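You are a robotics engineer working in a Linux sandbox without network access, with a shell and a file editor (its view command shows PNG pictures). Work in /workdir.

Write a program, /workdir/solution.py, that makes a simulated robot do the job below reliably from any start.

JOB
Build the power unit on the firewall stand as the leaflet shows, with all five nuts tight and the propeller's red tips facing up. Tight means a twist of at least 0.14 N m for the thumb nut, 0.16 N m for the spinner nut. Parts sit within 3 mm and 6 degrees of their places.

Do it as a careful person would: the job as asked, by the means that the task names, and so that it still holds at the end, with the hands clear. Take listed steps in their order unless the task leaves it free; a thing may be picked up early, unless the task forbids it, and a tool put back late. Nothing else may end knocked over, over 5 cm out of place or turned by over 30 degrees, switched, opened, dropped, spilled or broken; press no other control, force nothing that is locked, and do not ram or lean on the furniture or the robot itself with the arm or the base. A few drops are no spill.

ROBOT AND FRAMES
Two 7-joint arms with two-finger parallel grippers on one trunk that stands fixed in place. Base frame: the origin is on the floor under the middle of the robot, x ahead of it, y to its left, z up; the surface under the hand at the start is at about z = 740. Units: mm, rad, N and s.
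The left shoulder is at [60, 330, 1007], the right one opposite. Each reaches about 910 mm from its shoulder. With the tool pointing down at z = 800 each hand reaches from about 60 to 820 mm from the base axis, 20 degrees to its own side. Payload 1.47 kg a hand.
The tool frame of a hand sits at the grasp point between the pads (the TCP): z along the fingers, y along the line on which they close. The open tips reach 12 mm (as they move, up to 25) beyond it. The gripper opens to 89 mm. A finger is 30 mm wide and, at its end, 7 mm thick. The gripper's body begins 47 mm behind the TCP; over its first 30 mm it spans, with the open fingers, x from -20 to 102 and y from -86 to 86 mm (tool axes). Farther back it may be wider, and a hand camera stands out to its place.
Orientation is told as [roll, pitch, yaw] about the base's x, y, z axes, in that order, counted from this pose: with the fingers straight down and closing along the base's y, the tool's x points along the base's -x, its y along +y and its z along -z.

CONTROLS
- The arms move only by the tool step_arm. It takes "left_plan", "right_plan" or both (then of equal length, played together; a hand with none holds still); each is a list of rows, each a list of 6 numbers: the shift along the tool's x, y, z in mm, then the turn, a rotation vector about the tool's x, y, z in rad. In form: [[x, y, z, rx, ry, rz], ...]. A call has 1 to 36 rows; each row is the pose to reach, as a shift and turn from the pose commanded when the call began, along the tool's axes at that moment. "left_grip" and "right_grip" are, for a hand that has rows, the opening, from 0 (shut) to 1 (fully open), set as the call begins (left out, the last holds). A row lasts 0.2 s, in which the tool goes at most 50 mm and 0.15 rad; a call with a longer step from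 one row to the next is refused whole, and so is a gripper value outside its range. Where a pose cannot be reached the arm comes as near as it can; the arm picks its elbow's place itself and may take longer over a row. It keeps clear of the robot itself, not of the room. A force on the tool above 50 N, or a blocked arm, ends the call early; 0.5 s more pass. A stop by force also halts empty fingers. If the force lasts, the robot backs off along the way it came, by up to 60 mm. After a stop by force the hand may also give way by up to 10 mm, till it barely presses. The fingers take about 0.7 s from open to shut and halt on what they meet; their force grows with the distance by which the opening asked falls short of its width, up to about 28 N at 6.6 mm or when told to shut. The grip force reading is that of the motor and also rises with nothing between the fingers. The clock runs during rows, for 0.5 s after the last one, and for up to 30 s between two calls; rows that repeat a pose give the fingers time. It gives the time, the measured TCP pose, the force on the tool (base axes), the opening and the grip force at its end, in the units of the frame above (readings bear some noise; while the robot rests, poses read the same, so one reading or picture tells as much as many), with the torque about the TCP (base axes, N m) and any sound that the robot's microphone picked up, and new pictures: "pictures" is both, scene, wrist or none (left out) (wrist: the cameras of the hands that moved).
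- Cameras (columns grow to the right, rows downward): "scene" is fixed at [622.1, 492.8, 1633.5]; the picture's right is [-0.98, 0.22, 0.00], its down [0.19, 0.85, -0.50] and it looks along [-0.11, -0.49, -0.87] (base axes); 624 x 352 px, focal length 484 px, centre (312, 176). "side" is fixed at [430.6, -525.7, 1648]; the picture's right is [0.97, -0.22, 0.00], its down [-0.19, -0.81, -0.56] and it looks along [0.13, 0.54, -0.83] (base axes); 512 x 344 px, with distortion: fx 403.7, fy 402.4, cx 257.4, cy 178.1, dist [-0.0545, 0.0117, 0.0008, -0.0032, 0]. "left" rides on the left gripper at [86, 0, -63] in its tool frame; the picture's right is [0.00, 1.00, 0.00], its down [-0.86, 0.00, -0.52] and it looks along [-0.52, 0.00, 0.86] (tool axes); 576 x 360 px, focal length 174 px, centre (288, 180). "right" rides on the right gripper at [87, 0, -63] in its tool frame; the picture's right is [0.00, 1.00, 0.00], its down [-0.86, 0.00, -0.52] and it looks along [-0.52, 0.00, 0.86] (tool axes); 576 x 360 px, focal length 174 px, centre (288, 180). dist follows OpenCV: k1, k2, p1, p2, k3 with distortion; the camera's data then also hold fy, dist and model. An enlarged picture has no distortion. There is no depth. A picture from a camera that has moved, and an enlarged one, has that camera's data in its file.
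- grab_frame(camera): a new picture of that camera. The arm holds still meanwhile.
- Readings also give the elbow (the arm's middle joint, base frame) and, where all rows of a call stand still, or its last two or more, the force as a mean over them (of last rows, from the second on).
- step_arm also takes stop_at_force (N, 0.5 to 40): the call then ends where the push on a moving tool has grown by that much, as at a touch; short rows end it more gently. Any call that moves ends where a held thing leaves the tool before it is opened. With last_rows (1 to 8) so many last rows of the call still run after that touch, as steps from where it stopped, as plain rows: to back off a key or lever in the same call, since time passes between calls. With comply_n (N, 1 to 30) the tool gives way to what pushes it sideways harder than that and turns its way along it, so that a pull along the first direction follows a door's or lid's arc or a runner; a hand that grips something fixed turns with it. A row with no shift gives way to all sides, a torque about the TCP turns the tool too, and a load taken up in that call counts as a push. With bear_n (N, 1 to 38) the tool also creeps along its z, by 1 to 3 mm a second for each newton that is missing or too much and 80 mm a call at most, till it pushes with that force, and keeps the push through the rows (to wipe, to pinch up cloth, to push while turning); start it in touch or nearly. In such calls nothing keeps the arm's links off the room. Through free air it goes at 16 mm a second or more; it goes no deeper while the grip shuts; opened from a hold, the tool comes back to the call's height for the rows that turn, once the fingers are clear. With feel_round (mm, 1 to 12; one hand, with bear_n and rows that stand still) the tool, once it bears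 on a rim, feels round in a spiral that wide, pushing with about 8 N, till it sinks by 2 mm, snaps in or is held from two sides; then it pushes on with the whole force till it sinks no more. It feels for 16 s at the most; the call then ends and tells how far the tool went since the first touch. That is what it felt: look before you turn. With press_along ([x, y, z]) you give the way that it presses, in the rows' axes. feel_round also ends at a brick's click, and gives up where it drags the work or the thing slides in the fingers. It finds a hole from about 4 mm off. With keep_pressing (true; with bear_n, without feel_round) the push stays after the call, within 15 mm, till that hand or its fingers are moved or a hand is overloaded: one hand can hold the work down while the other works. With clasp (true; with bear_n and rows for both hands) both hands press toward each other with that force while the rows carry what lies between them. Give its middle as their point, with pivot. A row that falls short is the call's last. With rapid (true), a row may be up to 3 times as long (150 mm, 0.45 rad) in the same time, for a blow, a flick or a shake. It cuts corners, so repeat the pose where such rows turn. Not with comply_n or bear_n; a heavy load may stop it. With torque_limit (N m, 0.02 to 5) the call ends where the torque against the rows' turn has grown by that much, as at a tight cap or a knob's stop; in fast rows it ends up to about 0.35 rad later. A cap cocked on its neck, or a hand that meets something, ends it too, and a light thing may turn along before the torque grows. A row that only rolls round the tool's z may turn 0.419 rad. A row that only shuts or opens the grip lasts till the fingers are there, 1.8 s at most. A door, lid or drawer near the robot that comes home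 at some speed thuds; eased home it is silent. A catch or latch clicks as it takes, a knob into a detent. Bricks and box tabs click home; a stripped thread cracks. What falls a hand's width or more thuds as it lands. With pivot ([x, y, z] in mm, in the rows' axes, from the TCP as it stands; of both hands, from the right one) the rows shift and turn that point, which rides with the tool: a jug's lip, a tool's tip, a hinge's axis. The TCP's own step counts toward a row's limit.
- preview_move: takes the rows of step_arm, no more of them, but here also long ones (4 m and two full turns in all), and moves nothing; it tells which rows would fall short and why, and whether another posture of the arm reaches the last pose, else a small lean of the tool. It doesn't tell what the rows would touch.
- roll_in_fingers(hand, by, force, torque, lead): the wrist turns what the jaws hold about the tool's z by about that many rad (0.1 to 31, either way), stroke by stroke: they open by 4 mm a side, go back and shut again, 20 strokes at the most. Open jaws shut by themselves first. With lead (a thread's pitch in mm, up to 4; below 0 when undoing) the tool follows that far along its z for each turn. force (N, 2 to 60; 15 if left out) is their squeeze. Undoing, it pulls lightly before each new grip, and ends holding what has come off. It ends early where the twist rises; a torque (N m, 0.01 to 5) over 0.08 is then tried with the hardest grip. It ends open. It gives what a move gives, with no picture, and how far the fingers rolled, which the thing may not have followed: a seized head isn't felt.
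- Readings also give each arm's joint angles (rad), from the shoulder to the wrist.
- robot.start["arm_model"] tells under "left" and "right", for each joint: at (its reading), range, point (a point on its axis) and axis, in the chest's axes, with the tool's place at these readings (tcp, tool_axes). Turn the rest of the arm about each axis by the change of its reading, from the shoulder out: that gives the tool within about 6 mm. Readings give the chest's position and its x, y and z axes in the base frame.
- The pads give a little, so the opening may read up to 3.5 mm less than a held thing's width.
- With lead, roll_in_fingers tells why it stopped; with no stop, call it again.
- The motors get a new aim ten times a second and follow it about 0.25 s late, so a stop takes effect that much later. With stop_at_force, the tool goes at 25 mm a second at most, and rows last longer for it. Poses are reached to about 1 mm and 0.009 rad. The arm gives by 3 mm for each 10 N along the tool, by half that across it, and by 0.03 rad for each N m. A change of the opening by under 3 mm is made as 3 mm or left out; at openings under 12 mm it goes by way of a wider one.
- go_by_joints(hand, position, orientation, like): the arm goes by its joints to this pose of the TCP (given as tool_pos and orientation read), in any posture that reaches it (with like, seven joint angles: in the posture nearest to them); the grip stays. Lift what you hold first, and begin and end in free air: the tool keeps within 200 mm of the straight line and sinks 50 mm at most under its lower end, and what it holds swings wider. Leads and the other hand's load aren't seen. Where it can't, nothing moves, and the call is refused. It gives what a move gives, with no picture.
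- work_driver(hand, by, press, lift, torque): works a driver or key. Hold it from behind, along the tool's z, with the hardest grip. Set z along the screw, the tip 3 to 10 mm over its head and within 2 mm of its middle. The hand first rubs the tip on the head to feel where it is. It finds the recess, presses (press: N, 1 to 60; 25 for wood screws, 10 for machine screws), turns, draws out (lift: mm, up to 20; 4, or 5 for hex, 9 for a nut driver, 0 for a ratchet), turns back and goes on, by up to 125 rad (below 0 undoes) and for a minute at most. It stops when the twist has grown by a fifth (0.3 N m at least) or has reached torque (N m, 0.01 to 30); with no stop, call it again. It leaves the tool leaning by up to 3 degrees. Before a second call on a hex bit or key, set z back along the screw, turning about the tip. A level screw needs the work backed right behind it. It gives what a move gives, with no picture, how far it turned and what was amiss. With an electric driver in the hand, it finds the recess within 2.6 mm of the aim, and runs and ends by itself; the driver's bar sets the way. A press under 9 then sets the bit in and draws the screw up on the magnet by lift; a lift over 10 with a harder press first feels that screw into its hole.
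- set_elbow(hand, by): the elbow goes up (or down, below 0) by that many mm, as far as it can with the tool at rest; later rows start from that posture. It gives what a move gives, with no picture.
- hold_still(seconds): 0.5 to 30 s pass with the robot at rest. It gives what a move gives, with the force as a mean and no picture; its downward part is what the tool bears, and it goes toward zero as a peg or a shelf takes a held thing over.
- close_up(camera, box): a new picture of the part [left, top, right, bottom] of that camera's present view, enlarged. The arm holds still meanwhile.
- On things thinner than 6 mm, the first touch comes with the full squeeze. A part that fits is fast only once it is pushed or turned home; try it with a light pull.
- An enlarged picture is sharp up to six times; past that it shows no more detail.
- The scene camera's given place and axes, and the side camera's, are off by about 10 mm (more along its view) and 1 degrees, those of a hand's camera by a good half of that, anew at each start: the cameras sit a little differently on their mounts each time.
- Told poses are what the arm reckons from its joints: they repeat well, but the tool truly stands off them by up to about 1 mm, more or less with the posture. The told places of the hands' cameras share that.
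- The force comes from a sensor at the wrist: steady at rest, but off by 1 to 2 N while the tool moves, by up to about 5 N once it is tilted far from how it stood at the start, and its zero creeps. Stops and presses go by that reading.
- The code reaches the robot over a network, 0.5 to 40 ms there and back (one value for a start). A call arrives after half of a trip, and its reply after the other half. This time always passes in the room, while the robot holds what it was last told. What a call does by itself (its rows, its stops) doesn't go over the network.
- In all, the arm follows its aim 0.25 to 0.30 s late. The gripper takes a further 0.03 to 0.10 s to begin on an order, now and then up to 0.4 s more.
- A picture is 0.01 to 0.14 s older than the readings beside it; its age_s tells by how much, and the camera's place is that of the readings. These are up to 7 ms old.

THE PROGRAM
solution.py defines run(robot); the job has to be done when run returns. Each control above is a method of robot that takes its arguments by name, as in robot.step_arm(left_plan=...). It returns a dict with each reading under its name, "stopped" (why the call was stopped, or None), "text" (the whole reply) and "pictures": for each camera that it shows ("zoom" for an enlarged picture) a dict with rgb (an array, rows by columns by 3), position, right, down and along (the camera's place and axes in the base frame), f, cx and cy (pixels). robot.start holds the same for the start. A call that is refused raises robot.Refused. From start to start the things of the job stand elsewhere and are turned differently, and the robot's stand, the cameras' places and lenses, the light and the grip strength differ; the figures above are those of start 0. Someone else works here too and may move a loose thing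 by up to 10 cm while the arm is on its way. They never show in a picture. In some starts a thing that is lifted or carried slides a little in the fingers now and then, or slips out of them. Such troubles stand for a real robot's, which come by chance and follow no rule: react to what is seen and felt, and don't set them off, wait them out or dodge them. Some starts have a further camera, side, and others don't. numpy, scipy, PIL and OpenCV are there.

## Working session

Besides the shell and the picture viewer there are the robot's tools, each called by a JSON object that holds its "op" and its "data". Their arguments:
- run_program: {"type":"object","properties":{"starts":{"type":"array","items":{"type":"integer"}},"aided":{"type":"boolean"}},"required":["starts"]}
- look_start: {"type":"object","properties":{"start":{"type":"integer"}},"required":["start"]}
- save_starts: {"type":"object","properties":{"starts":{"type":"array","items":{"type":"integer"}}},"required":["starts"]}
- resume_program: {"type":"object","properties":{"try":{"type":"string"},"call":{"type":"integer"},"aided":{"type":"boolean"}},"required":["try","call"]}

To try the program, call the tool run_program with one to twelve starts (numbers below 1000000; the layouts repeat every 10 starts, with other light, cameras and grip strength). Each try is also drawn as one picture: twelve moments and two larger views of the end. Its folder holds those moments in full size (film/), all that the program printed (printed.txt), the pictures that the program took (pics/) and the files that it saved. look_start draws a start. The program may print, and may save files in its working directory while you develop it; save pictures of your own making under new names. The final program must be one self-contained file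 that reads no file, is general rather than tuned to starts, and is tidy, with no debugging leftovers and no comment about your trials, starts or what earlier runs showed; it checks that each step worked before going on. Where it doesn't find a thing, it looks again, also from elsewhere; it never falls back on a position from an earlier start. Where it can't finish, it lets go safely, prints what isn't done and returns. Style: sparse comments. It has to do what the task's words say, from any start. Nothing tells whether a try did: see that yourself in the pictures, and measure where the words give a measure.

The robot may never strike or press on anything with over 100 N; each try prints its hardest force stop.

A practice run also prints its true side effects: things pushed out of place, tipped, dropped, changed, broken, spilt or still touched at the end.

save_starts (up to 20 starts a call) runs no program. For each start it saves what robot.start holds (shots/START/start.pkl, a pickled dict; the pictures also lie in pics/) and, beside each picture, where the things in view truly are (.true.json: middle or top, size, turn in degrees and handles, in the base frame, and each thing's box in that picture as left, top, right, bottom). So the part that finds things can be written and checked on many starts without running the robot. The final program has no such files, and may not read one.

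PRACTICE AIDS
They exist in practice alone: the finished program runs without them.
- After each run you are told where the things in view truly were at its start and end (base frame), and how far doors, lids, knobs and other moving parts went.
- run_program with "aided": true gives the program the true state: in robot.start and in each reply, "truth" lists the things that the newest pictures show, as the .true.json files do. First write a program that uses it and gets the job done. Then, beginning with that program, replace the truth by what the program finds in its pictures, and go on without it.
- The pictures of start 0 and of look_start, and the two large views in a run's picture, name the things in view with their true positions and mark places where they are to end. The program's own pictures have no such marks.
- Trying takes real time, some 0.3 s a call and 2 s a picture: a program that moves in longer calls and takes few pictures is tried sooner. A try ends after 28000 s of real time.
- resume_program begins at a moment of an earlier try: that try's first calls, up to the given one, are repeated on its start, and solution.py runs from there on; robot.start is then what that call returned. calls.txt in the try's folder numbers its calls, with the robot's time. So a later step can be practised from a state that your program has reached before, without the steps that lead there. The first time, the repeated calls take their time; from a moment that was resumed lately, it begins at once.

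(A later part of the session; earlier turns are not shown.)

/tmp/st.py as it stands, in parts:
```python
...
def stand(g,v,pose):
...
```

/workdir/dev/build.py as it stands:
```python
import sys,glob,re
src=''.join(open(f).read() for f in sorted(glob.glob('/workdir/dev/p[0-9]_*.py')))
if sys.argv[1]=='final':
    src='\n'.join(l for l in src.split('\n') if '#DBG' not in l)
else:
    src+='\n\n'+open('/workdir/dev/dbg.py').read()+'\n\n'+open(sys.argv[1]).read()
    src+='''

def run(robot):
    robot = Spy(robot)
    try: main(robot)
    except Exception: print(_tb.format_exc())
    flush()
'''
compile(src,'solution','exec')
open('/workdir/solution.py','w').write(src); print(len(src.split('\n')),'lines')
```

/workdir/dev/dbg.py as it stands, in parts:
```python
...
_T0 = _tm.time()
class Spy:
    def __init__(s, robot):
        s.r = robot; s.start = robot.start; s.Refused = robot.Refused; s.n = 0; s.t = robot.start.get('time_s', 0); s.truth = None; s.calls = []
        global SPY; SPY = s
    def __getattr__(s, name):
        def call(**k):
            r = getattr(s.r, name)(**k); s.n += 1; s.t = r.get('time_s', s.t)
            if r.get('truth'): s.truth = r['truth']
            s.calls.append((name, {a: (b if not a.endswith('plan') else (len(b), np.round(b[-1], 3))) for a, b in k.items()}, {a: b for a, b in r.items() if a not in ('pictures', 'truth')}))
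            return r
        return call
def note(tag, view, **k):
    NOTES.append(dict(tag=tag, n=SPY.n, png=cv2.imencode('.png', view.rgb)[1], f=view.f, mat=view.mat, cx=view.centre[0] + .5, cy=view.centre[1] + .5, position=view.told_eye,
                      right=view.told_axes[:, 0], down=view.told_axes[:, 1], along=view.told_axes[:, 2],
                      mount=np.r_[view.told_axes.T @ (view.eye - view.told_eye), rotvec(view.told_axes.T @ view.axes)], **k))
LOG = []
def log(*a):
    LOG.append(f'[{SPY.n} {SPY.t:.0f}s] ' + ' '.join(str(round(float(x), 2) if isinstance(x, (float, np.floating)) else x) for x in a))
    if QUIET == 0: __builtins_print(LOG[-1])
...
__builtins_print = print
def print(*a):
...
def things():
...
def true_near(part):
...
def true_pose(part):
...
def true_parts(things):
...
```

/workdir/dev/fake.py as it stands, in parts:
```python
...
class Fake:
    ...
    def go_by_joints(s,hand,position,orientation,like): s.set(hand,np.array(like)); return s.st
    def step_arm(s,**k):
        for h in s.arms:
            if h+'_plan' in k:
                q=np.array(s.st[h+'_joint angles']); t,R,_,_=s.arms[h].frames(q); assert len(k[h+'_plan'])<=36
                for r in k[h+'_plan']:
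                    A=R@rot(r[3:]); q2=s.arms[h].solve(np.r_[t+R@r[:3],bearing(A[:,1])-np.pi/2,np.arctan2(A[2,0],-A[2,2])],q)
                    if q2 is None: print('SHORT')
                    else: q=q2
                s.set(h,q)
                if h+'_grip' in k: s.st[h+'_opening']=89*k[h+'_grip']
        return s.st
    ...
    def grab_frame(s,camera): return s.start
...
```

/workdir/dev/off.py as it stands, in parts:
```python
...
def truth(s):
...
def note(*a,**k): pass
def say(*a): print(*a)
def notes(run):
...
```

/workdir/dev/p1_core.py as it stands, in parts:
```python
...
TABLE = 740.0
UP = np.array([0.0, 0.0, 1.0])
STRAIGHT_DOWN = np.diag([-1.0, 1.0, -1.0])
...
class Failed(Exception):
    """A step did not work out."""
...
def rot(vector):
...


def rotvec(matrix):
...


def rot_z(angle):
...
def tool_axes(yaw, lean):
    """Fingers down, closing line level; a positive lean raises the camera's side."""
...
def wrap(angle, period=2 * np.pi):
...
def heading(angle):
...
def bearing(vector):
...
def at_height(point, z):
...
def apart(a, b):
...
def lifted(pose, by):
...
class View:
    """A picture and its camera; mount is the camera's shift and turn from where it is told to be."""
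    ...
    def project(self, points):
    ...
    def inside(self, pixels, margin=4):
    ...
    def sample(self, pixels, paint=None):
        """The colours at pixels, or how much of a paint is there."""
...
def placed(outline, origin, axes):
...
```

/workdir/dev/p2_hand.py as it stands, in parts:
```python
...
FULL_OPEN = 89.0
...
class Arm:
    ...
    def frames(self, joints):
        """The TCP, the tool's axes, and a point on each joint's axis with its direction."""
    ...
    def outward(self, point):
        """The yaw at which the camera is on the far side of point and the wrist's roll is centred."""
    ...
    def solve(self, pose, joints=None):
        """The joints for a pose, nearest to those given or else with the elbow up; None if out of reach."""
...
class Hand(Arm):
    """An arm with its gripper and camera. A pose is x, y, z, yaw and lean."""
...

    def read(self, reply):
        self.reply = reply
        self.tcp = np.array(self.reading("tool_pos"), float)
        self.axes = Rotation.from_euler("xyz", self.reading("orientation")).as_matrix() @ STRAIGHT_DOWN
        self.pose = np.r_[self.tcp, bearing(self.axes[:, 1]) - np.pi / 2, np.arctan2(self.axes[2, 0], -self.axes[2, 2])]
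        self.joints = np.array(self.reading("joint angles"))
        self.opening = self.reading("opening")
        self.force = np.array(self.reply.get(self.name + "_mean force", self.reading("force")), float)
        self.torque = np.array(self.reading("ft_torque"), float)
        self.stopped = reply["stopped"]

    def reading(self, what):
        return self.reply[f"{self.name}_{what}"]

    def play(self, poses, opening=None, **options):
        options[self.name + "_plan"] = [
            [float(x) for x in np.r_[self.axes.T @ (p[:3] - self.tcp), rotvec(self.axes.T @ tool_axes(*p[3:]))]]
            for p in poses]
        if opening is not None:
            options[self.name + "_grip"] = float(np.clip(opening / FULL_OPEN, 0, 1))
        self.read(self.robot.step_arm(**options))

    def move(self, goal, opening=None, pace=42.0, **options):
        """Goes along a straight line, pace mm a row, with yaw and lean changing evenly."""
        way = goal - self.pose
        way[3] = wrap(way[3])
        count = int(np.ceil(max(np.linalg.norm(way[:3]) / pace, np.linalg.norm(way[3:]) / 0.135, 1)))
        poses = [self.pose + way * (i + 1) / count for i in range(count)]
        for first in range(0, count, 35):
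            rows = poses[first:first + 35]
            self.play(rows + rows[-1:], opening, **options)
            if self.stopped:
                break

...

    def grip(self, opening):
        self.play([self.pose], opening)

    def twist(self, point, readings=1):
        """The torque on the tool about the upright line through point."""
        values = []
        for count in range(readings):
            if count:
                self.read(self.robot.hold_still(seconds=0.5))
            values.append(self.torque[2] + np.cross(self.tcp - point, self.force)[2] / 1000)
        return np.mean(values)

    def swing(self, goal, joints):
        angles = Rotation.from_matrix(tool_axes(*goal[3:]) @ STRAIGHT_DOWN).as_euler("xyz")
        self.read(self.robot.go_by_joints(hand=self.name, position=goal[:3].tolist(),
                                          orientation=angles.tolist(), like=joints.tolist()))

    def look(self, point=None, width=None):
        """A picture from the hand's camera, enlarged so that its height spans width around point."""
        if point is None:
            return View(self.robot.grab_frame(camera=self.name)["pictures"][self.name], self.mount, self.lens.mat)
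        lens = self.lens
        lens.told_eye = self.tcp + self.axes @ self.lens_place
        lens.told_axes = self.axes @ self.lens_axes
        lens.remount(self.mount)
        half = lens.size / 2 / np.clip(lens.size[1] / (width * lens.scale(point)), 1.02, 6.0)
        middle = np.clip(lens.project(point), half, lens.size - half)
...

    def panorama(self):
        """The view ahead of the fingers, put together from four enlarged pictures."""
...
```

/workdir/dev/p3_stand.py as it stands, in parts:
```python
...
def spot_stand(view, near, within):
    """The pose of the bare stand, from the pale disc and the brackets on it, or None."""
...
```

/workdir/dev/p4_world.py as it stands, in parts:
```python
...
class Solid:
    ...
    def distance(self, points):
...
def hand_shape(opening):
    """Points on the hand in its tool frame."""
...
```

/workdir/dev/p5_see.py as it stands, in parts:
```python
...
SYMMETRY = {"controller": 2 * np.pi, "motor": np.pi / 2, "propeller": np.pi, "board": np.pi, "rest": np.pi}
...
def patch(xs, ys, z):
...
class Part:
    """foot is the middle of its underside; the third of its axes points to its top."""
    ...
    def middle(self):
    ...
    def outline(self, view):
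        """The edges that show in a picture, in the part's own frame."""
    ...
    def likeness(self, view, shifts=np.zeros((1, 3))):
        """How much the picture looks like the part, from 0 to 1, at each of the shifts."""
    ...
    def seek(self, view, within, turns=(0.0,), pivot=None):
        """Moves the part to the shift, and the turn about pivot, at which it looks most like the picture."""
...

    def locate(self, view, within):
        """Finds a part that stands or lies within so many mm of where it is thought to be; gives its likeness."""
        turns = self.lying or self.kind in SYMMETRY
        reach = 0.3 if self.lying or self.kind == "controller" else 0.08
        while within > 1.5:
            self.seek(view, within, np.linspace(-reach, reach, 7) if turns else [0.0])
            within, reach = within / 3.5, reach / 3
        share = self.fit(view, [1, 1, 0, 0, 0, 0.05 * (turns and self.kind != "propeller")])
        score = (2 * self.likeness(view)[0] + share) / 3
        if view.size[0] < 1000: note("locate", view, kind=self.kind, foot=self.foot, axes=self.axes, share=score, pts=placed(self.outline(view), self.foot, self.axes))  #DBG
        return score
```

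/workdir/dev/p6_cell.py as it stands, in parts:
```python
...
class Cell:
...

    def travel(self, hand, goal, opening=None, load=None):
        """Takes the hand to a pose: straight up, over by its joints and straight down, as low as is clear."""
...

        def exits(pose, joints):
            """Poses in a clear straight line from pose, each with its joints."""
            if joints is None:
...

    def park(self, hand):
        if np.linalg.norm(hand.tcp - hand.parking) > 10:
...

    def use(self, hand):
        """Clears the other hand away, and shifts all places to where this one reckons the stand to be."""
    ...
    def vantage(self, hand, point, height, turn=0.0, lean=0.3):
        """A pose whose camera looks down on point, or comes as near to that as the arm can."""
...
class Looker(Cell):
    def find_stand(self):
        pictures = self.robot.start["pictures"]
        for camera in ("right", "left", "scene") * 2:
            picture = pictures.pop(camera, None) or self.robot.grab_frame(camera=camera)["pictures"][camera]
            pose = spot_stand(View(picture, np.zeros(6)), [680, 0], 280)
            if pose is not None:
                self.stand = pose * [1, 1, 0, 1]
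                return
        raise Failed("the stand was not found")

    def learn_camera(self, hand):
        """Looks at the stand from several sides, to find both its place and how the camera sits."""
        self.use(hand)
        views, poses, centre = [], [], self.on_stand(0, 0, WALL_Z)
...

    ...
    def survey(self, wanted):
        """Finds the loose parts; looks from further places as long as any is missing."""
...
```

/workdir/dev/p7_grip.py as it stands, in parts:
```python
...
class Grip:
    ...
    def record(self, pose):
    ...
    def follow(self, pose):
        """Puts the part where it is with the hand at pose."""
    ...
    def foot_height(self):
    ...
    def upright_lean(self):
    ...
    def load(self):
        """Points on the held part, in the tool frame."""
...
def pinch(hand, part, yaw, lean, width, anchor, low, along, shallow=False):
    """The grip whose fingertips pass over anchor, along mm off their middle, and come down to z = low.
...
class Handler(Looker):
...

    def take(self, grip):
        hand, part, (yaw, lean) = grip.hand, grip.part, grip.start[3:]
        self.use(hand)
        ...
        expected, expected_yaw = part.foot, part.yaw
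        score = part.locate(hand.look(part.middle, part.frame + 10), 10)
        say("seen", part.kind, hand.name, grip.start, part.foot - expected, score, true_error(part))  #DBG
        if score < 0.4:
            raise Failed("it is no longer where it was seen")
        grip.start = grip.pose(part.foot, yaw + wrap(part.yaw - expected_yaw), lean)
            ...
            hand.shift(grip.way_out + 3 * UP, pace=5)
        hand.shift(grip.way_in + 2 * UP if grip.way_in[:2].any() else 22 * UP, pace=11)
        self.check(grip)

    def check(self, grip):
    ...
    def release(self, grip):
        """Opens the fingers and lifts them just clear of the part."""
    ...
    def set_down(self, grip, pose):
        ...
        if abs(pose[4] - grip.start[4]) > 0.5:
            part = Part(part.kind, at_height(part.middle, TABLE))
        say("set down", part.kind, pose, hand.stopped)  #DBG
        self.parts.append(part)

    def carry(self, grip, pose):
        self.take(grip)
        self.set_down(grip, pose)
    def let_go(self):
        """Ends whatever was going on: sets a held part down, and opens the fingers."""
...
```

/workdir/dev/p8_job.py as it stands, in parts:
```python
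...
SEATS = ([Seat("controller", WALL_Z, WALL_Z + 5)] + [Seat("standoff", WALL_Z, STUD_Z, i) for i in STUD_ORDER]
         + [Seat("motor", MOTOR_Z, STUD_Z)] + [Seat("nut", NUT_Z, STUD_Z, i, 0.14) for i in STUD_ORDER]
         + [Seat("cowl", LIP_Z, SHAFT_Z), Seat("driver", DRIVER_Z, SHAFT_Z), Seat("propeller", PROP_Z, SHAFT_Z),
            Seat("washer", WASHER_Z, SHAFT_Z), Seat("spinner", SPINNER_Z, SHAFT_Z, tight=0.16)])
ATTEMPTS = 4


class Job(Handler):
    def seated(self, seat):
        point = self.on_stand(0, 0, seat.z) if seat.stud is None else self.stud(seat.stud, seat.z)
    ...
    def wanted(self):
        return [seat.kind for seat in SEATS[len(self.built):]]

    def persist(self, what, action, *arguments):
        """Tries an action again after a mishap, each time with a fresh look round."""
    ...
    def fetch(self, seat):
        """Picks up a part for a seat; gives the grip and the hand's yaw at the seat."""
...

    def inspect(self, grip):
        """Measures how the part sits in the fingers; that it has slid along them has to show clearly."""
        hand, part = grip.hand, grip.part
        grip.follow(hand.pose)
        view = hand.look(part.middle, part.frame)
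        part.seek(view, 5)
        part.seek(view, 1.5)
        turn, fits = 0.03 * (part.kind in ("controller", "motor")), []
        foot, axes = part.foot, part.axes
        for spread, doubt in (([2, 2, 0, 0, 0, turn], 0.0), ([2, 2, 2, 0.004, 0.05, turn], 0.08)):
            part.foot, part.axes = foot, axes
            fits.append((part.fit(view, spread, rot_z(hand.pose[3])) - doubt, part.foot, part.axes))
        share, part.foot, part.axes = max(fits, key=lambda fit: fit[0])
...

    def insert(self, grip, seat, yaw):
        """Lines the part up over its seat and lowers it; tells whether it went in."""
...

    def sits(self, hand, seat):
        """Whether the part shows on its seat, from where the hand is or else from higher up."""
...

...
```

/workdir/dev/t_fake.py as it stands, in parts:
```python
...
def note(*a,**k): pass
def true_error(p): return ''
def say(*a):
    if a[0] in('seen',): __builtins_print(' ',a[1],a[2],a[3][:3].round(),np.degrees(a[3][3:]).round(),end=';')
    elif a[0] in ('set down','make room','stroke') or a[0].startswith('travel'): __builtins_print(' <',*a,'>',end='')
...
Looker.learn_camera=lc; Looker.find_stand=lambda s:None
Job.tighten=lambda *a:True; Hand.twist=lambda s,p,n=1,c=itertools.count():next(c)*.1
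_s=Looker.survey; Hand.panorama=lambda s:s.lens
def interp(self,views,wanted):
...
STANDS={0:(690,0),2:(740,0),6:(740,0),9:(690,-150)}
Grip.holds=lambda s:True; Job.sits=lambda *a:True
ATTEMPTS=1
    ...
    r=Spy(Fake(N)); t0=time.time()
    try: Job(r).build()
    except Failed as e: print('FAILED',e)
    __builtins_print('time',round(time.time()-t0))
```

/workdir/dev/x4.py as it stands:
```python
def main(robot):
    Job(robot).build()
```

```bash
cd /workdir/dev; mkdir -p bak011; cp p*.py bak011/; python3 - <<'E'
import re
def sub(f,a,b,n=1):
    s=open(f).read(); assert s.count(a)>=1,(f,a); assert n!=1 or s.count(a)==1,(f,a,s.count(a)); open(f,'w').write(s.replace(a,b))
def between(f,a,b,new):
    s=open(f).read(); i=s.index(a); j=s.index(b,i) if b else len(s); open(f,'w').write(s[:i]+new+s[j:])

# ---- hand
between('p2_hand.py','    def read(self, reply):','    def move(self','''    def read(self, reply):
        self.reply, self.stopped = reply, reply["stopped"]
        self.tcp = np.array(self.reading("tool_pos"), float)
        self.axes = Rotation.from_euler("xyz", self.reading("orientation")).as_matrix() @ STRAIGHT_DOWN
        lean = np.arctan2(self.axes[2, 0], -self.axes[2, 2])
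        self.pose = np.r_[self.tcp, bearing(self.axes[:, 1]) - np.pi / 2, lean]
        self.aim = self.tcp, self.axes
        self.joints = np.array(self.reading("joint angles"))
        self.opening = self.reading("opening")
        self.force = np.array(self.reading("force"), float)

    def reading(self, what):
        return self.reply[f"{self.name}_{what}"]

    def play(self, poses, opening=None, loaded=False, **options):
        """Rows count from the measured pose, which evens out the arm's errors, but under load from its last aim."""
        tcp, axes = self.aim if loaded else (self.tcp, self.axes)
        options[self.name + "_plan"] = [
            np.r_[axes.T @ (pose[:3] - tcp), rotvec(axes.T @ tool_axes(*pose[3:]))].tolist() for pose in poses]
        if opening is not None:
            options[self.name + "_grip"] = float(np.clip(opening / FULL_OPEN, 0, 1))
        self.read(self.robot.step_arm(**options))
        if not self.stopped:
            self.aim = poses[-1][:3], tool_axes(*poses[-1][3:])

''')
between('p2_hand.py','    def grip(self, opening):','    def look(self','''    def grip(self, opening):
        aim = self.aim
        self.play([self.pose], opening)
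        self.aim = aim

    def swing(self, joints, splits=2):
        """Goes by the joints; in halves where the whole way is refused."""
        tcp, axes, _, _ = self.frames(joints)
        angles = Rotation.from_matrix(axes @ STRAIGHT_DOWN).as_euler("xyz")
        try:
            self.read(self.robot.go_by_joints(hand=self.name, position=tcp.tolist(), orientation=angles.tolist(),
                                              like=joints.tolist()))
        except self.robot.Refused:
            say("refused", self.joints, joints)  #DBG
            if not splits:
                raise
            self.swing((self.joints + joints) / 2, splits - 1)
            if not self.stopped:
                self.swing(joints, splits - 1)

''')

# ---- travel
between('p6_cell.py','    def travel(self','    def park(self','''    def exits(self, hand, pose, joints, shape, solids, gap):
        """Poses in free air that lie in a clear straight line from pose, each with its joints."""
        if joints is None:
            return []
        inward = heading(bearing(hand.shoulder - pose[:3]))
        least = min(self.room(hand, joints, shape, solids)[1], 0.6 * gap) - 2
        found = [(pose, joints)]
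        for way in (UP, UP + 0.4 * inward, UP + 1.2 * inward, -tool_axes(*pose[3:])[:, 2]):
            last = joints
            for length in range(15, 250, 15):
                out = lifted(pose, length * way)
                last = hand.solve(out, last)
                if last is None or out[2] > 1080 or self.room(hand, last, shape, solids)[1] < least:
                    break
                if length % 45 == 0 or length == 15:
                    found.append((out, last))
        return [(out, last) for out, last in found if self.room(hand, last, shape, solids)[1] > gap]

    def route(self, hand, goal, shape):
        """The pose from which the arm can go by its joints to a place over goal, and the joints there."""
        solids = self.solids()

        def detour(pair):
            (first, _), (last, _) = pair
            return first[2] + last[2] + apart(first, hand.pose) + apart(last, goal)

        for gap in (20, 9):
            pairs = itertools.product(self.exits(hand, hand.pose, hand.joints, shape, solids, gap),
                                      self.exits(hand, goal, hand.solve(goal), shape, solids, gap))
            for (first, begin), (_, end) in sorted(pairs, key=detour):
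                count = int(np.abs(end - begin).max() * 400 / gap) + 2
                order = np.linspace(0, 1, count)[np.argsort(np.arange(count) % 5)]
                if all(self.room(hand, begin + t * (end - begin), shape, solids)[1] > gap for t in order):
                    return first, end
            say("travel: none", gap, hand.pose, goal)  #DBG
        raise Failed("there is no clear way for the arm")

    def travel(self, hand, goal, opening=None, load=None):
        """Takes the hand to a pose: straight up, over by its joints and straight down, as low as is clear."""
        shape = hand_shape(hand.opening if opening is None else max(opening, hand.opening))
        first, joints = self.route(hand, goal, shape if load is None else np.vstack([shape, load]))
        hand.stopped = None
        if first is not hand.pose:
            hand.move(first)
        if not hand.stopped:
            hand.swing(joints)
        if not hand.stopped:
            hand.move(goal, opening)
        if hand.stopped or np.linalg.norm(hand.tcp - goal[:3]) > 5:
            say("travel: short", hand.stopped, hand.pose, goal)  #DBG
            raise Failed("the part slipped" if load is not None and hand.opening < 3 else "the arm was held up")

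''')
between('p6_cell.py','    def find_stand(self):','    def learn_camera','''    def find_stand(self):
        for _ in range(3):
            for camera in ("right", "left", "scene"):
                view = View(self.robot.grab_frame(camera=camera)["pictures"][camera], np.zeros(6))
                pose = spot_stand(view, [680, 0], 280)
                if pose is not None:
                    self.stand = pose * [1, 1, 0, 1]
                    return
            for hand in self.hands:
                hand.shift([30, 40 * hand.side, 0])
        raise Failed("the stand was not found")

''')

# ---- seeing
between('p5_see.py','    def locate(self, view, within):',None,'''    def locate(self, view, within):
        """Finds a part that stands or lies within so many mm of where it is thought to be; gives its likeness."""
        turns = self.lying or self.kind in SYMMETRY and self.kind != "propeller"
        reach = 0.3 if self.lying or self.kind == "controller" else 0.08
        while within > 1.5:
            self.seek(view, within, np.linspace(-reach, reach, 7) if turns else [0.0])
            within, reach = within / 3.5, reach / 3
        share = self.fit(view, [1, 1, 0, 0, 0, 0.05 * turns])
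        score = (2 * self.likeness(view)[0] + share) / 3
        if view.size[0] < 1000: note("locate", view, kind=self.kind, foot=self.foot, axes=self.axes, share=score, pts=placed(self.outline(view), self.foot, self.axes))  #DBG
        return score

    def locate_held(self, view, yaw):
        """Finds the part between fingers that point along yaw; that it has slid or tilted has to show clearly."""
        foot, axes, turn = self.foot, self.axes, 0.03 * (self.kind in ("controller", "motor"))
        fits = [(0.33, foot, axes)]
        for shift in patch(range(-8, 9), (-1.5, 0, 1.5), 0) @ rot_z(yaw).T:
            for spread, doubt in (([1.5, 1.5, 0, 0, 0, turn], 0.0), ([1.5, 1.5, 2, 0.004, 0.05, turn], 0.08)):
                self.foot, self.axes = foot + shift, axes
                share = self.fit(view, spread, rot_z(yaw))
                fits.append((share - doubt - 0.02 * np.linalg.norm(self.foot - foot), self.foot, self.axes))
        share, self.foot, self.axes = max(fits, key=lambda fit: fit[0])
        note("held", view, kind=self.kind, foot=self.foot, axes=self.axes, share=share, pts=placed(self.outline(view), self.foot, self.axes))  #DBG
        self.share = share  #DBG

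    def follow_blades(self, view):
        """Turns a propeller to where the ends of its blades show in a wide picture."""
        turns = np.linspace(-0.45, 0.45, 181)
        reaches = np.r_[np.arange(-134, -90, 3), np.arange(92, 135, 3)]
        points = self.foot + 6 * UP + reaches[:, None] * np.array([heading(self.yaw + t) for t in turns])[:, None]
        pixels = view.project(points)
        paint = np.where(np.abs(reaches) > 120, view.sample(pixels, "red"), 0.3 * view.sample(pixels, "blade"))
        amount = np.sum(paint * view.inside(pixels, 1), axis=1)
        near = np.abs(turns - turns[np.argmax(np.convolve(amount, np.hanning(25), "same"))]) < 0.15
        if amount.max() > 1.5:
            self.axes = rot_z(np.average(turns, weights=near * np.maximum(amount - amount.max() / 3, 0))) @ self.axes
        if view.size[0] < 1000: note("blades", view, kind=self.kind, foot=self.foot, axes=self.axes, share=amount.max(), pts=self.foot + 6 * UP + np.outer(reaches, heading(self.yaw)))  #DBG
''')

# ---- taking
sub('p7_grip.py','''        score = part.locate(hand.look(part.middle, part.frame + 10), 10)
''','''        score = self.sight(hand, part, 10)
''')
sub('p7_grip.py','''        if score < 0.4:
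            raise Failed("it is no longer''','''        if score < (0.3 if part.kind == "spinner" and not part.lying else 0.4):
            raise Failed("it is no longer''')
sub('p7_grip.py','''    def take(self, grip):
''','''    def sight(self, hand, part, within):
        """Measures a part anew from where the hand is; gives its likeness."""
        score = part.locate(hand.look(part.middle, part.frame + within), within)
        if part.kind == "propeller":
            part.follow_blades(hand.look())
        return score

    def take(self, grip):
''')
sub('p7_grip.py','''        hand.shift(grip.way_in + 2 * UP if grip.way_in[:2].any() else 22 * UP, pace=11)
''','''        pegs = [solid.high - part.foot[2] for solid in self.solids() if solid.distance(part.middle[None])[0] < 0]
        hand.shift(grip.way_in + 2 * UP if grip.way_in[:2].any() and not pegs else (max(pegs + [16]) + 6) * UP, pace=11)
''')
sub('p7_grip.py','''            part = Part(part.kind, at_height(part.middle, TABLE))
''','''            lower_end = part.foot + part.height * part.axes[:, 2] * (part.axes[2, 2] < 0)
            part = Part(part.kind, at_height(lower_end, TABLE))
''')

# ---- job
sub('p8_job.py','''ATTEMPTS = 4


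class Job(Handler):
''','''ATTEMPTS = 6
STROKE_STEP = 0.07
STROKE_GRIPS = ((0.0, 0), (0.0, 7), (0.0, -7), (0.2, 0), (0.2, 7), (0.2, -7), (0.35, -1), (0.35, -7), (0.5, -6),
                (0.7, -8))  # lean, and place along the fingertips


class Job(Handler):
    done = 0

''')
sub('p8_job.py','SEATS[len(self.built):]]','SEATS[self.done:]]')
between('p8_job.py','    def inspect(self, grip):','    def insert(self','''    def inspect(self, grip):
        """Measures how the part sits in the fingers."""
        hand, part = grip.hand, grip.part
        grip.follow(hand.pose)
        part.locate_held(hand.look(part.middle, part.frame), hand.pose[3])
        if part.kind == "propeller":
            part.follow_blades(hand.look())
        before = grip.foot  #DBG
        grip.record(hand.pose)
        say("held", part.kind, grip.foot - before, np.degrees(part.tilt), part.share, true_error(part))  #DBG

''')
between('p8_job.py','    def sits(self, hand, seat):',None,'''    def find_askew(self, hand, seat):
        """None if the part shows on its seat, from where the hand is or from higher up; else the part as it sits."""
        askew = []
        for height in (None, 170, 230):
            goal, part = self.seated(seat), self.seated(seat)
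            if height:
                self.travel(hand, self.vantage(hand, goal.middle, height, (height - 200) / 50), FULL_OPEN)
            score = self.sight(hand, part, 4)
            say("sits", seat.kind, part.foot - goal.foot, np.degrees(wrap(part.yaw - goal.yaw)), score, true_error(goal))  #DBG
            if score > 0.4 and apart(part.foot, goal.foot) < 2.5 and abs(wrap(part.yaw - goal.yaw)) < 0.08:
                return None
            askew += [part] * int(score > 0.5)
        if len(askew) < 2:
            raise Failed("it does not show on its seat")
        return askew[-1]

    def put_on(self, seat):
        """Takes a part to its seat and lets go of it there; gives the hand."""
        grip, yaw = self.fetch(seat)
        above = at_height(self.seated(seat).foot, seat.entry + 13)
        self.travel(grip.hand, grip.pose(above, yaw, grip.upright_lean()), load=grip.load())
        for _ in range(3):
            self.check(grip)
            if self.insert(grip, seat, yaw):
                self.release(grip)
                self.built.append(self.seated(seat))
                return grip.hand
            grip.hand.shift((above[2] - grip.foot_height()) * UP, pace=10)
        raise Failed("it would not go on")

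    def fit(self, seat):
        for _ in range(3):
            hand = self.put_on(seat)
            askew = None if seat.tight else self.find_askew(hand, seat)
            if askew is None:
                return
            self.built.pop()
            self.parts.append(askew)
        raise Failed("it stays askew")

    # ------------------------------------------------------------ screwing

    def plan_stroke(self, seat):
        """The hand with the best room for a clockwise sweep round a nut, and its poses, taken from the seat."""
        nut, best, plan = self.built[-1], 0.0, None
        solids, shape = self.solids(nut), hand_shape(2 * nut.radius + 8)
        low = nut.foot[2] + (2 if nut.kind == "nut" else 4)
        for hand, (lean, along) in itertools.product(self.hands, STROKE_GRIPS):
            poses = [pinch(hand, nut, yaw, lean, 2 * nut.radius, nut.foot, low, along)[0].start
                     for yaw in hand.outward(nut.foot) + np.arange(2.8, -2.8, -STROKE_STEP)]
            rooms, joints = [], None
            for pose in poses:
                joints = hand.solve(lifted(pose, 2.5 * UP), joints)
                slack, clear = (0, 0) if joints is None else self.room(hand, joints, shape, solids)
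                rooms.append(min(slack / 2, clear, 4.4) + 0.001 * min(slack, 2 * clear + 40))
            for first, count in itertools.product(range(len(poses) - 9), range(9, 32, 2)):
                room = min(rooms[first:first + count]) * (first + count <= len(poses))
                merit = count / (count + 9) * max(room - 1, 0) ** 0.5 * (1 - 0.2 * lean - 0.005 * abs(along))
                if merit > best:
                    best, plan = merit, (hand, [lifted(pose, -nut.foot) for pose in poses[first:first + count]])
                    self.why = lean, along, count, room  #DBG
        if plan is None:
            raise Failed("there is no room to turn it")
        return plan

    def stroke(self, hand, poses, limit):
        """Shuts the fingers on the nut, turns till the twist is at limit, opens them and turns back.

        Gives the angle turned, whether the limit was met, and the nut's sideways pull on the hand.
        """
        width = 2 * self.built[-1].radius
        hand.play(poses[:1] + poses[2::2] + poses[-1:], 0.0, loaded=True, torque_limit=limit)
        stopped, opening, pull = hand.stopped or "", hand.opening, hand.force
        angle = wrap(poses[0][3] - hand.pose[3])
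        hand.grip(width + 8)
        pull = (pull - hand.force) * [1, 1, 0]
        log("  st", angle, limit, pull, opening, hand.tcp - poses[min(max(round(angle / STROKE_STEP), 0), len(poses) - 1)][:3], hand.joints[2], stopped[:70])  #DBG
        if stopped and "torque" not in stopped:
            raise Failed("the hand was held up")
        if not -4.5 < opening - width < (10 if stopped else 2.5):
            raise Failed("it is not between the fingers")
        hand.play(poses[max(round(angle / STROKE_STEP) - 1, 0)::-2] + poses[:1] * 2, loaded=True)
        return angle, bool(stopped), pull

    def screw(self, seat):
        """Turns a nut down till it resists three strokes in a row with more than the twist that is asked for."""
        hand, sweep = self.plan_stroke(seat)
        self.use(hand)
        nut = self.built[-1]
        axis, start = nut.foot, lifted(sweep[0], nut.foot)
        say("stroke", hand.name, start, self.why)  #DBG
        self.travel(hand, lifted(start, 25 * UP), 2 * nut.radius + 8)
        try:
            hand.move(start, pace=4, stop_at_force=6)
            if hand.tcp[2] > start[2] + 2:
                raise Failed("the fingers met something")
            hand.move(start)
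            turns, resisted = 0.0, 0
            while resisted < 3:
                if turns > 13:
                    raise Failed("it does not get tight")
                poses = [lifted(pose, axis) for pose in sweep[:15 if resisted else None]]
                angle, met, pull = self.stroke(hand, poses, seat.tight + (0.05 if turns < 9 else 0.01))
                turns, resisted = turns + angle / (2 * np.pi), (resisted + 1) * met
                axis = nut.foot + np.clip(axis + 0.08 * pull * (not met) - nut.foot, -2.5, 2.5)
            probe(self, hand, [lifted(pose, axis) for pose in sweep[:15]], turns, axis)  #DBG
        finally:
            hand.shift(25 * UP)

    # ------------------------------------------------------------ all steps

    def mount(self, seat):
        """Fits a part, unless an earlier attempt has left it on its seat and it is nowhere else, and tightens it."""
        if sum(part.kind == seat.kind for part in self.parts) == self.wanted().count(seat.kind):
            del self.built[self.done:]
        if len(self.built) == self.done:
            self.fit(seat)
        if seat.tight:
            self.screw(seat)
        self.done += 1

    def build(self):
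        self.find_stand()
        for hand in self.hands[::-1]:
            self.learn_camera(hand)
        self.survey(self.wanted())
        self.persist("making room", self.make_room)
        for seat in SEATS:
            self.persist(seat, self.mount, seat)

    def withdraw(self):
        for step in (self.let_go, *(lambda hand=hand: self.park(hand) for hand in self.hands)):
            try:
                step()
            except (Failed, self.robot.Refused) as trouble:
                print(f"clearing the hands: {trouble}")


def run(robot):
    job = Job(robot)
    try:
        job.build()
        print("The power unit is built and all five nuts are tight.")
    except (Failed, robot.Refused) as trouble:
        print(f"Stopped, as {trouble}. Not done: {', '.join(str(seat) for seat in SEATS[job.done:])}.")
    if job.stand is not None:
        job.withdraw()
''')
E
cat > t_stroke.py <<'E'
exec(open("off.py").read()); exec(open("fake.py").read())
import time
job=Job(Fake(0))
for st in ((690,0),(690,-50),(740,0),(690,-150))[int(sys.argv[1])::2]:
    job.stand=np.r_[st,0,0.]
    for idx in (6,7,8,9,14):
        seat=SEATS[idx]; job.built=[job.seated(s) for s in SEATS[:idx+1]]; t=time.time()
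        hand,poses=job.plan_stroke(seat)
        nut=job.built[-1]; q=None; E=[]; S=[]
        for p in poses:
            q=hand.solve(lifted(p,nut.foot),q); s,c=job.room(hand,q,hand_shape(2*nut.radius+8),[]); E.append(c); S.append(s)
        print(st,seat,hand.name,np.array(job.why),'yaw',np.degrees(poses[0][3]).round(),'easel %.1f slack %.0f'%(min(E),min(S)),round(time.time()-t,1),flush=True)
E
(OMP_NUM_THREADS=1 python3 t_stroke.py 0 > /tmp/a.txt & OMP_NUM_THREADS=1 python3 t_stroke.py 1 > /tmp/b.txt; wait); cat /tmp/a.txt /tmp/b.txt
```

```text
(690, 0) thumb nut on stud 1 left [ 0.35 -1.   13.    4.41] yaw 137.0 easel 30.0 slack 15 0.8
(690, 0) thumb nut on stud 4 right [ 0.35 -1.   13.    4.41] yaw -89.0 easel 30.0 slack 14 0.8
(690, 0) thumb nut on stud 2 left [ 0.    0.   29.    4.45] yaw 190.0 easel 30.0 slack 60 2.2
(690, 0) thumb nut on stud 3 right [ 0.    0.   29.    4.45] yaw -78.0 easel 30.0 slack 60 2.3
(690, 0) spinner nut left [ 0.2   0.   31.    4.41] yaw 213.0 easel 30.0 slack 15 0.9
(740, 0) thumb nut on stud 1 left [ 0.7  -8.   13.    4.42] yaw 150.0 easel 30.0 slack 6 0.3
(740, 0) thumb nut on stud 4 right [ 0.7  -8.   13.    4.42] yaw -102.0 easel 30.0 slack 18 0.4
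(740, 0) thumb nut on stud 2 left [ 0.    0.   29.    4.41] yaw 192.0 easel 30.0 slack 16 1.5
(740, 0) thumb nut on stud 3 right [ 0.    0.   29.    4.41] yaw -80.0 easel 30.0 slack 16 1.5
(740, 0) spinner nut left [ 0.35 -1.   23.    4.41] yaw 198.0 easel 30.0 slack 12 0.5
(690, -50) thumb nut on stud 1 right [ 0.2  -7.   15.    4.41] yaw -122.0 easel 30.0 slack 10 0.9
(690, -50) thumb nut on stud 4 right [ 0.35 -1.   15.    4.41] yaw -80.0 easel 30.0 slack 13 1.1
(690, -50) thumb nut on stud 2 right [ 0.    0.   29.    4.44] yaw -167.0 easel 30.0 slack 44 2.3
(690, -50) thumb nut on stud 3 right [ 0.    0.   29.    4.45] yaw -78.0 easel 30.0 slack 80 1.9
(690, -50) spinner nut right [ 0.    0.   31.    4.41] yaw 4.0 easel 30.0 slack 10 1.1
(690, -150) thumb nut on stud 1 right [ 0.2  -7.   21.    4.43] yaw -98.0 easel 30.0 slack 27 1.1
(690, -150) thumb nut on stud 4 right [ 0.    0.   29.    4.43] yaw -168.0 easel 22.0 slack 28 1.3
(690, -150) thumb nut on stud 2 right [ 0.    0.   29.    4.45] yaw -167.0 easel 30.0 slack 85 1.8
(690, -150) thumb nut on stud 3 right [ 0.    0.   29.    4.45] yaw -79.0 easel 30.0 slack 110 1.6
(690, -150) spinner nut right [ 0.    0.   31.    4.44] yaw -12.0 easel 30.0 slack 42 1.0
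```

```bash
cd /workdir/dev; cat > t_s2.py <<'E'
exec(open("off.py").read()); exec(open("fake.py").read())
job=Job(Fake(0)); job.stand=np.r_[740,0,0,0.]
for idx in (6,7):
  seat=SEATS[idx]; job.built=[job.seated(s) for s in SEATS[:idx+1]]
  for g in ((0.35,-1),(0.35,-7),(0.5,-6),(0.6,-7),(0.7,-8)):
    STROKE_GRIPS=(g,)
    try: hand,poses=job.plan_stroke(seat)
    except Failed: print(g,'none'); continue
    nut=job.built[-1]; q=None; Q=[]; S=[]
    for p in poses:
        q=hand.solve(lifted(p,nut.foot),q); Q.append(q); S.append(job.room(hand,q,hand_shape(2*nut.radius+8),[])[0])
    print(seat,hand.name,np.array(job.why),np.degrees(poses[0][3]).round(),Q[0],Q[-1],np.array(S)[[0,-1]])
E
OMP_NUM_THREADS=1 python3 t_s2.py
```

```text
(0.35, -1) none
(0.35, -7) none
thumb nut on stud 1 left [ 0.5  -6.    9.    4.42] 142.0 [ 0.35  0.88  0.    1.25  0.28  0.55 -0.51] [ 0.16  1.06  0.24  0.89  0.25  0.92 -1.09] [53.9  16.81]
thumb nut on stud 1 left [ 0.6  -7.   11.    4.42] 146.0 [ 0.37  0.83  0.    1.39  0.36  0.36 -0.52] [ 0.08  1.06  0.34  0.94  0.3   0.88 -1.24] [34.09 20.94]
thumb nut on stud 1 left [ 0.7  -8.   13.    4.42] 150.0 [ 0.4   0.81  0.    1.49  0.48  0.17 -0.57] [ 0.01  1.09  0.44  0.94  0.33  0.89 -1.37] [ 5.83 20.84]
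(0.35, -1) none
(0.35, -7) none
thumb nut on stud 4 right [ 0.5  -6.    9.    4.42] -110.0 [ 0.28  1.05  0.    0.88  0.49  0.96 -1.18] [ 0.49  0.89 -0.21  1.23  0.52  0.6  -0.63] [15.73 51.63]
thumb nut on stud 4 right [ 0.6  -7.   11.    4.42] -106.0 [ 0.25  1.04  0.    0.92  0.64  0.95 -1.36] [ 0.55  0.86 -0.25  1.36  0.7   0.43 -0.71] [19.   44.77]
thumb nut on stud 4 right [ 0.7  -8.   13.    4.42] -102.0 [ 0.22  1.06  0.    0.91  0.77  0.99 -1.52] [ 0.6   0.84 -0.26  1.44  0.9   0.27 -0.83] [18.17 20.53]
```

```bash
cd /workdir/dev; cat > ed.py <<'E'
def sub(f,a,b,n=1):
    s=open(f).read(); assert s.count(a)>=1,(f,a); assert n!=1 or s.count(a)==1,(f,a,s.count(a)); open(f,'w').write(s.replace(a,b))
def between(f,a,b,new):
    s=open(f).read(); i=s.index(a); j=s.index(b,i) if b else len(s); open(f,'w').write(s[:i]+new+s[j:])
E
python3 - <<'E'
from ed import *
sub('p8_job.py','''(0.5, -6),
                (0.7, -8))''','''(0.5, -6),
                (0.6, -7), (0.7, -8))''')
sub('p8_job.py','return angle, bool(stopped), pull','return angle, bool(stopped) and opening - width < 2.5, pull')
between('p8_job.py','    def withdraw(self):','def run(robot)','''    def withdraw(self):
        with contextlib.suppress(Failed, self.robot.Refused):
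            self.let_go()
        for hand in self.hands:
            try:
                self.park(hand)
            except (Failed, self.robot.Refused) as trouble:
                print(f"The {hand.name} hand is not parked, as {trouble}.")


''')
sub('p7_grip.py','''        self.parts.append(part)

    def carry''','''        self.parts.append(part)
        if part.kind == "spinner" and not part.lying: look_at_upright(self)  #DBG

    def carry''')
sub('build.py','''    src+='\\n\\n'+open('/workdir/dev/dbg.py')''','''    src+='\\n\\n_run = run\\n'+open('/workdir/dev/dbg.py')''')
open('x4.py','w').write('def main(robot):\n    global ATTEMPTS\n    ATTEMPTS = 4\n    _run(robot)\n')
open('dbg.py','a').write('''def probe(job, hand, poses, turns, axis):
    nut = job.built[-1]
    note("nut", hand.look(nut.middle, 50)); say("tight after", turns, axis - nut.foot, true_pose(nut), true_pose(Part('propeller', nut.foot)) if nut.kind == 'spinner' else '')
    hits = []
    for limit in (0.24, 0.3, 0.38):
        hits.append(job.stroke(hand, poses, limit)[1])
        if not hits[-1]: break
    hand.look(nut.middle, 50); say("ladder", hits, true_pose(nut), true_pose(Part('propeller', nut.foot)) if nut.kind == 'spinner' else '')
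def look_at_upright(job):
    hand = min(job.hands, key=lambda h: -np.linalg.norm(h.tcp - h.parking)); part = job.parts[-1]
    for off in ((0, 0, 0), (60, -90 * hand.side, 0)):
        point = part.foot + off
        job.travel(hand, job.vantage(hand, point, 300, wrap(job.stand[3] + np.pi - hand.outward(point))), FULL_OPEN)
        note("upright", hand.panorama(), stand=hand.stand, hand=hand.name, foot=part.foot, true=(true_near(part) or part).foot, built=[(p.kind, p.foot, p.yaw) for p in job.built])
''')
sub('dbg.py',"""            if r.get('truth'): s.truth = r['truth']
""","""            if r.get('truth'):
                s.truth = r['truth']
                for t in things():
                    if t['name'] not in PARTNAMES:
                        old = s.seen.setdefault(t['name'], [])
                        if not any(np.abs(np.subtract(t['centre'], c)).max() < 2.5 for c in old):
                            if old and min(apart(t['centre'], c) for c in old) < 40: say('MOVED', t['name'], t['centre'], old)
                            old.append(t['centre'])
            if 'sound' in r.get('text', ''): say('SOUND', [l for l in r['text'].split('\\n') if 'sound' in l])
""")
sub('dbg.py',"s.calls = []\n","s.calls = []; s.seen = {}\n")
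sub('dbg.py',"class Spy:","PARTNAMES = ('speed controller', 'standoff', 'outrunner motor', 'round cowl', 'propeller driver', 'wooden propeller', 'propeller washer', 'thumb nut', 'spinner nut')\nclass Spy:")
sub('t_fake.py',"Job.tighten=lambda *a:True; Hand.twist=lambda s,p,n=1,c=itertools.count():next(c)*.1\n","""_st=Job.stroke
def st(self,hand,poses,limit):
    self.robot.r.width=2*self.built[-1].radius; a,m,p=_st(self,hand,poses,limit); self.robot.r.width=0; return a,True,p
Job.stroke=st; Part.locate_held=lambda s,*a:setattr(s,'share',1); Part.follow_blades=lambda *a:None
""")
sub('t_fake.py',"Job.sits=lambda *a:True","pass")
sub('t_fake.py',"    try: Job(r).build()\n    except Failed as e: print('FAILED',e)\n","    run(r)\n")
sub('t_fake.py',"def true_error(p): return ''","def true_error(p): return ''\ndef true_pose(p): return ''\ndef true_near(p): return p")
sub('fake.py',"s.st[h+'_opening']=89*k[h+'_grip']","s.st[h+'_opening']=max(89*k[h+'_grip'],getattr(s,'width',0))")
sub('fake.py',"                for r in k[h+'_plan']:\n","                P=np.array([[0]*6]+k[h+'_plan']); assert max(np.linalg.norm(rotvec(rot(a[3:]).T@rot(b[3:]))) for a,b in zip(P,P[1:]))<.15 and np.linalg.norm(np.diff(P[:,:3],axis=0),axis=1).max()<50\n                for r in k[h+'_plan']:\n")
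E
(OMP_NUM_THREADS=1 timeout 550 python3 t_fake.py 0 1 2 3 4 > /tmp/a.txt 2>&1 & OMP_NUM_THREADS=1 timeout 550 python3 t_fake.py 5 6 7 8 9 > /tmp/b.txt 2>&1; wait); cat /tmp/a.txt /tmp/b.txt | sed 's/  */ /g' | grep -o -E "LAYOUT.*|time.*|<[^>]*travel[^>]*>|PRINT.*|SHORT|Error.*|File.*|\[[0-9]+\] .*"
```

```text
LAYOUT 0
[456] The power unit is built and all five nuts are tight.
time 45
LAYOUT 1
[443] The power unit is built and all five nuts are tight.
time 59
LAYOUT 2
[466] The power unit is built and all five nuts are tight.
time 40
LAYOUT 3
[465] The power unit is built and all five nuts are tight.
time 69
LAYOUT 4
[432] The power unit is built and all five nuts are tight.
time 45
LAYOUT 5
[442] The power unit is built and all five nuts are tight.
time 54
LAYOUT 6
[448] The power unit is built and all five nuts are tight.
time 40
LAYOUT 7
[459] The power unit is built and all five nuts are tight.
time 43
LAYOUT 8
[444] The power unit is built and all five nuts are tight.
time 43
LAYOUT 9
[416] The power unit is built and all five nuts are tight.
time 38
```

```bash
cd /workdir/dev; cat > t_blade.py <<'E'
exec(open("off.py").read()); exec(open('dbg.py').read()); 
def note(*a,**k): pass
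for s in range(40,50):
    P=[p for p in true_parts(truth(s)) if p.kind=='propeller'][0]; out=[]
    for d in notes(f'011_start{s}')[:12]:
        if d['tag']!='pano': continue
        v=d['v']
        if not v.inside(v.project(P.middle),10): continue
        for dy in (-.1,.2):
            p=Part('propeller',P.foot,P.yaw+dy); p.locate(v,3); p.follow_blades(v); out.append(np.degrees(wrap(p.yaw-P.yaw)))
    __builtins_print(s,P.foot,np.degrees(P.yaw).round(),np.array(out).round(1))
E
OMP_NUM_THREADS=1 python3 t_blade.py
```

```text
40 [ 630. -275.  762.] 0.0 [-0.  -0.  -1.9 -1.9]
41 [ 556. -340.  762.] 5.0 [ 0.   0.  -0.2 -0.2  0.3  0.3  0.   0.  -0.1 -0.1  0.2  0.2]
42 [ 598. -274.  762.] -5.0 [ 0.   0.  -0.2 -0.2 -0.  -0. ]
43 [ 631. -338.  762.] 2.0 [-0.3 -0.3 -1.7 -1.7]
44 [ 555. -339.  762.] -6.0 [0.6 0.6 0.2 0.2 0.6 0.6]
45 [ 546. -320.  762.] 0.0 [-0.3 -0.3 -0.2 -0.2]
46 [ 661. -285.  762.] -2.0 [ 0.5  0.5 -1.  -1. ]
47 [ 632. -324.  762.] 1.0 [ 0.1  0.1 -1.2 -1.2]
48 [ 636. -351.  762.] 1.0 [-0.1 -0.1 -0.3 -0.3]
49 [ 628. -430.  762.] 1.0 [ 0.2  0.2 -0.7 -0.7]
```

```bash
cd /workdir/dev; python3 build.py x4.py
```

```text
1760 lines
```

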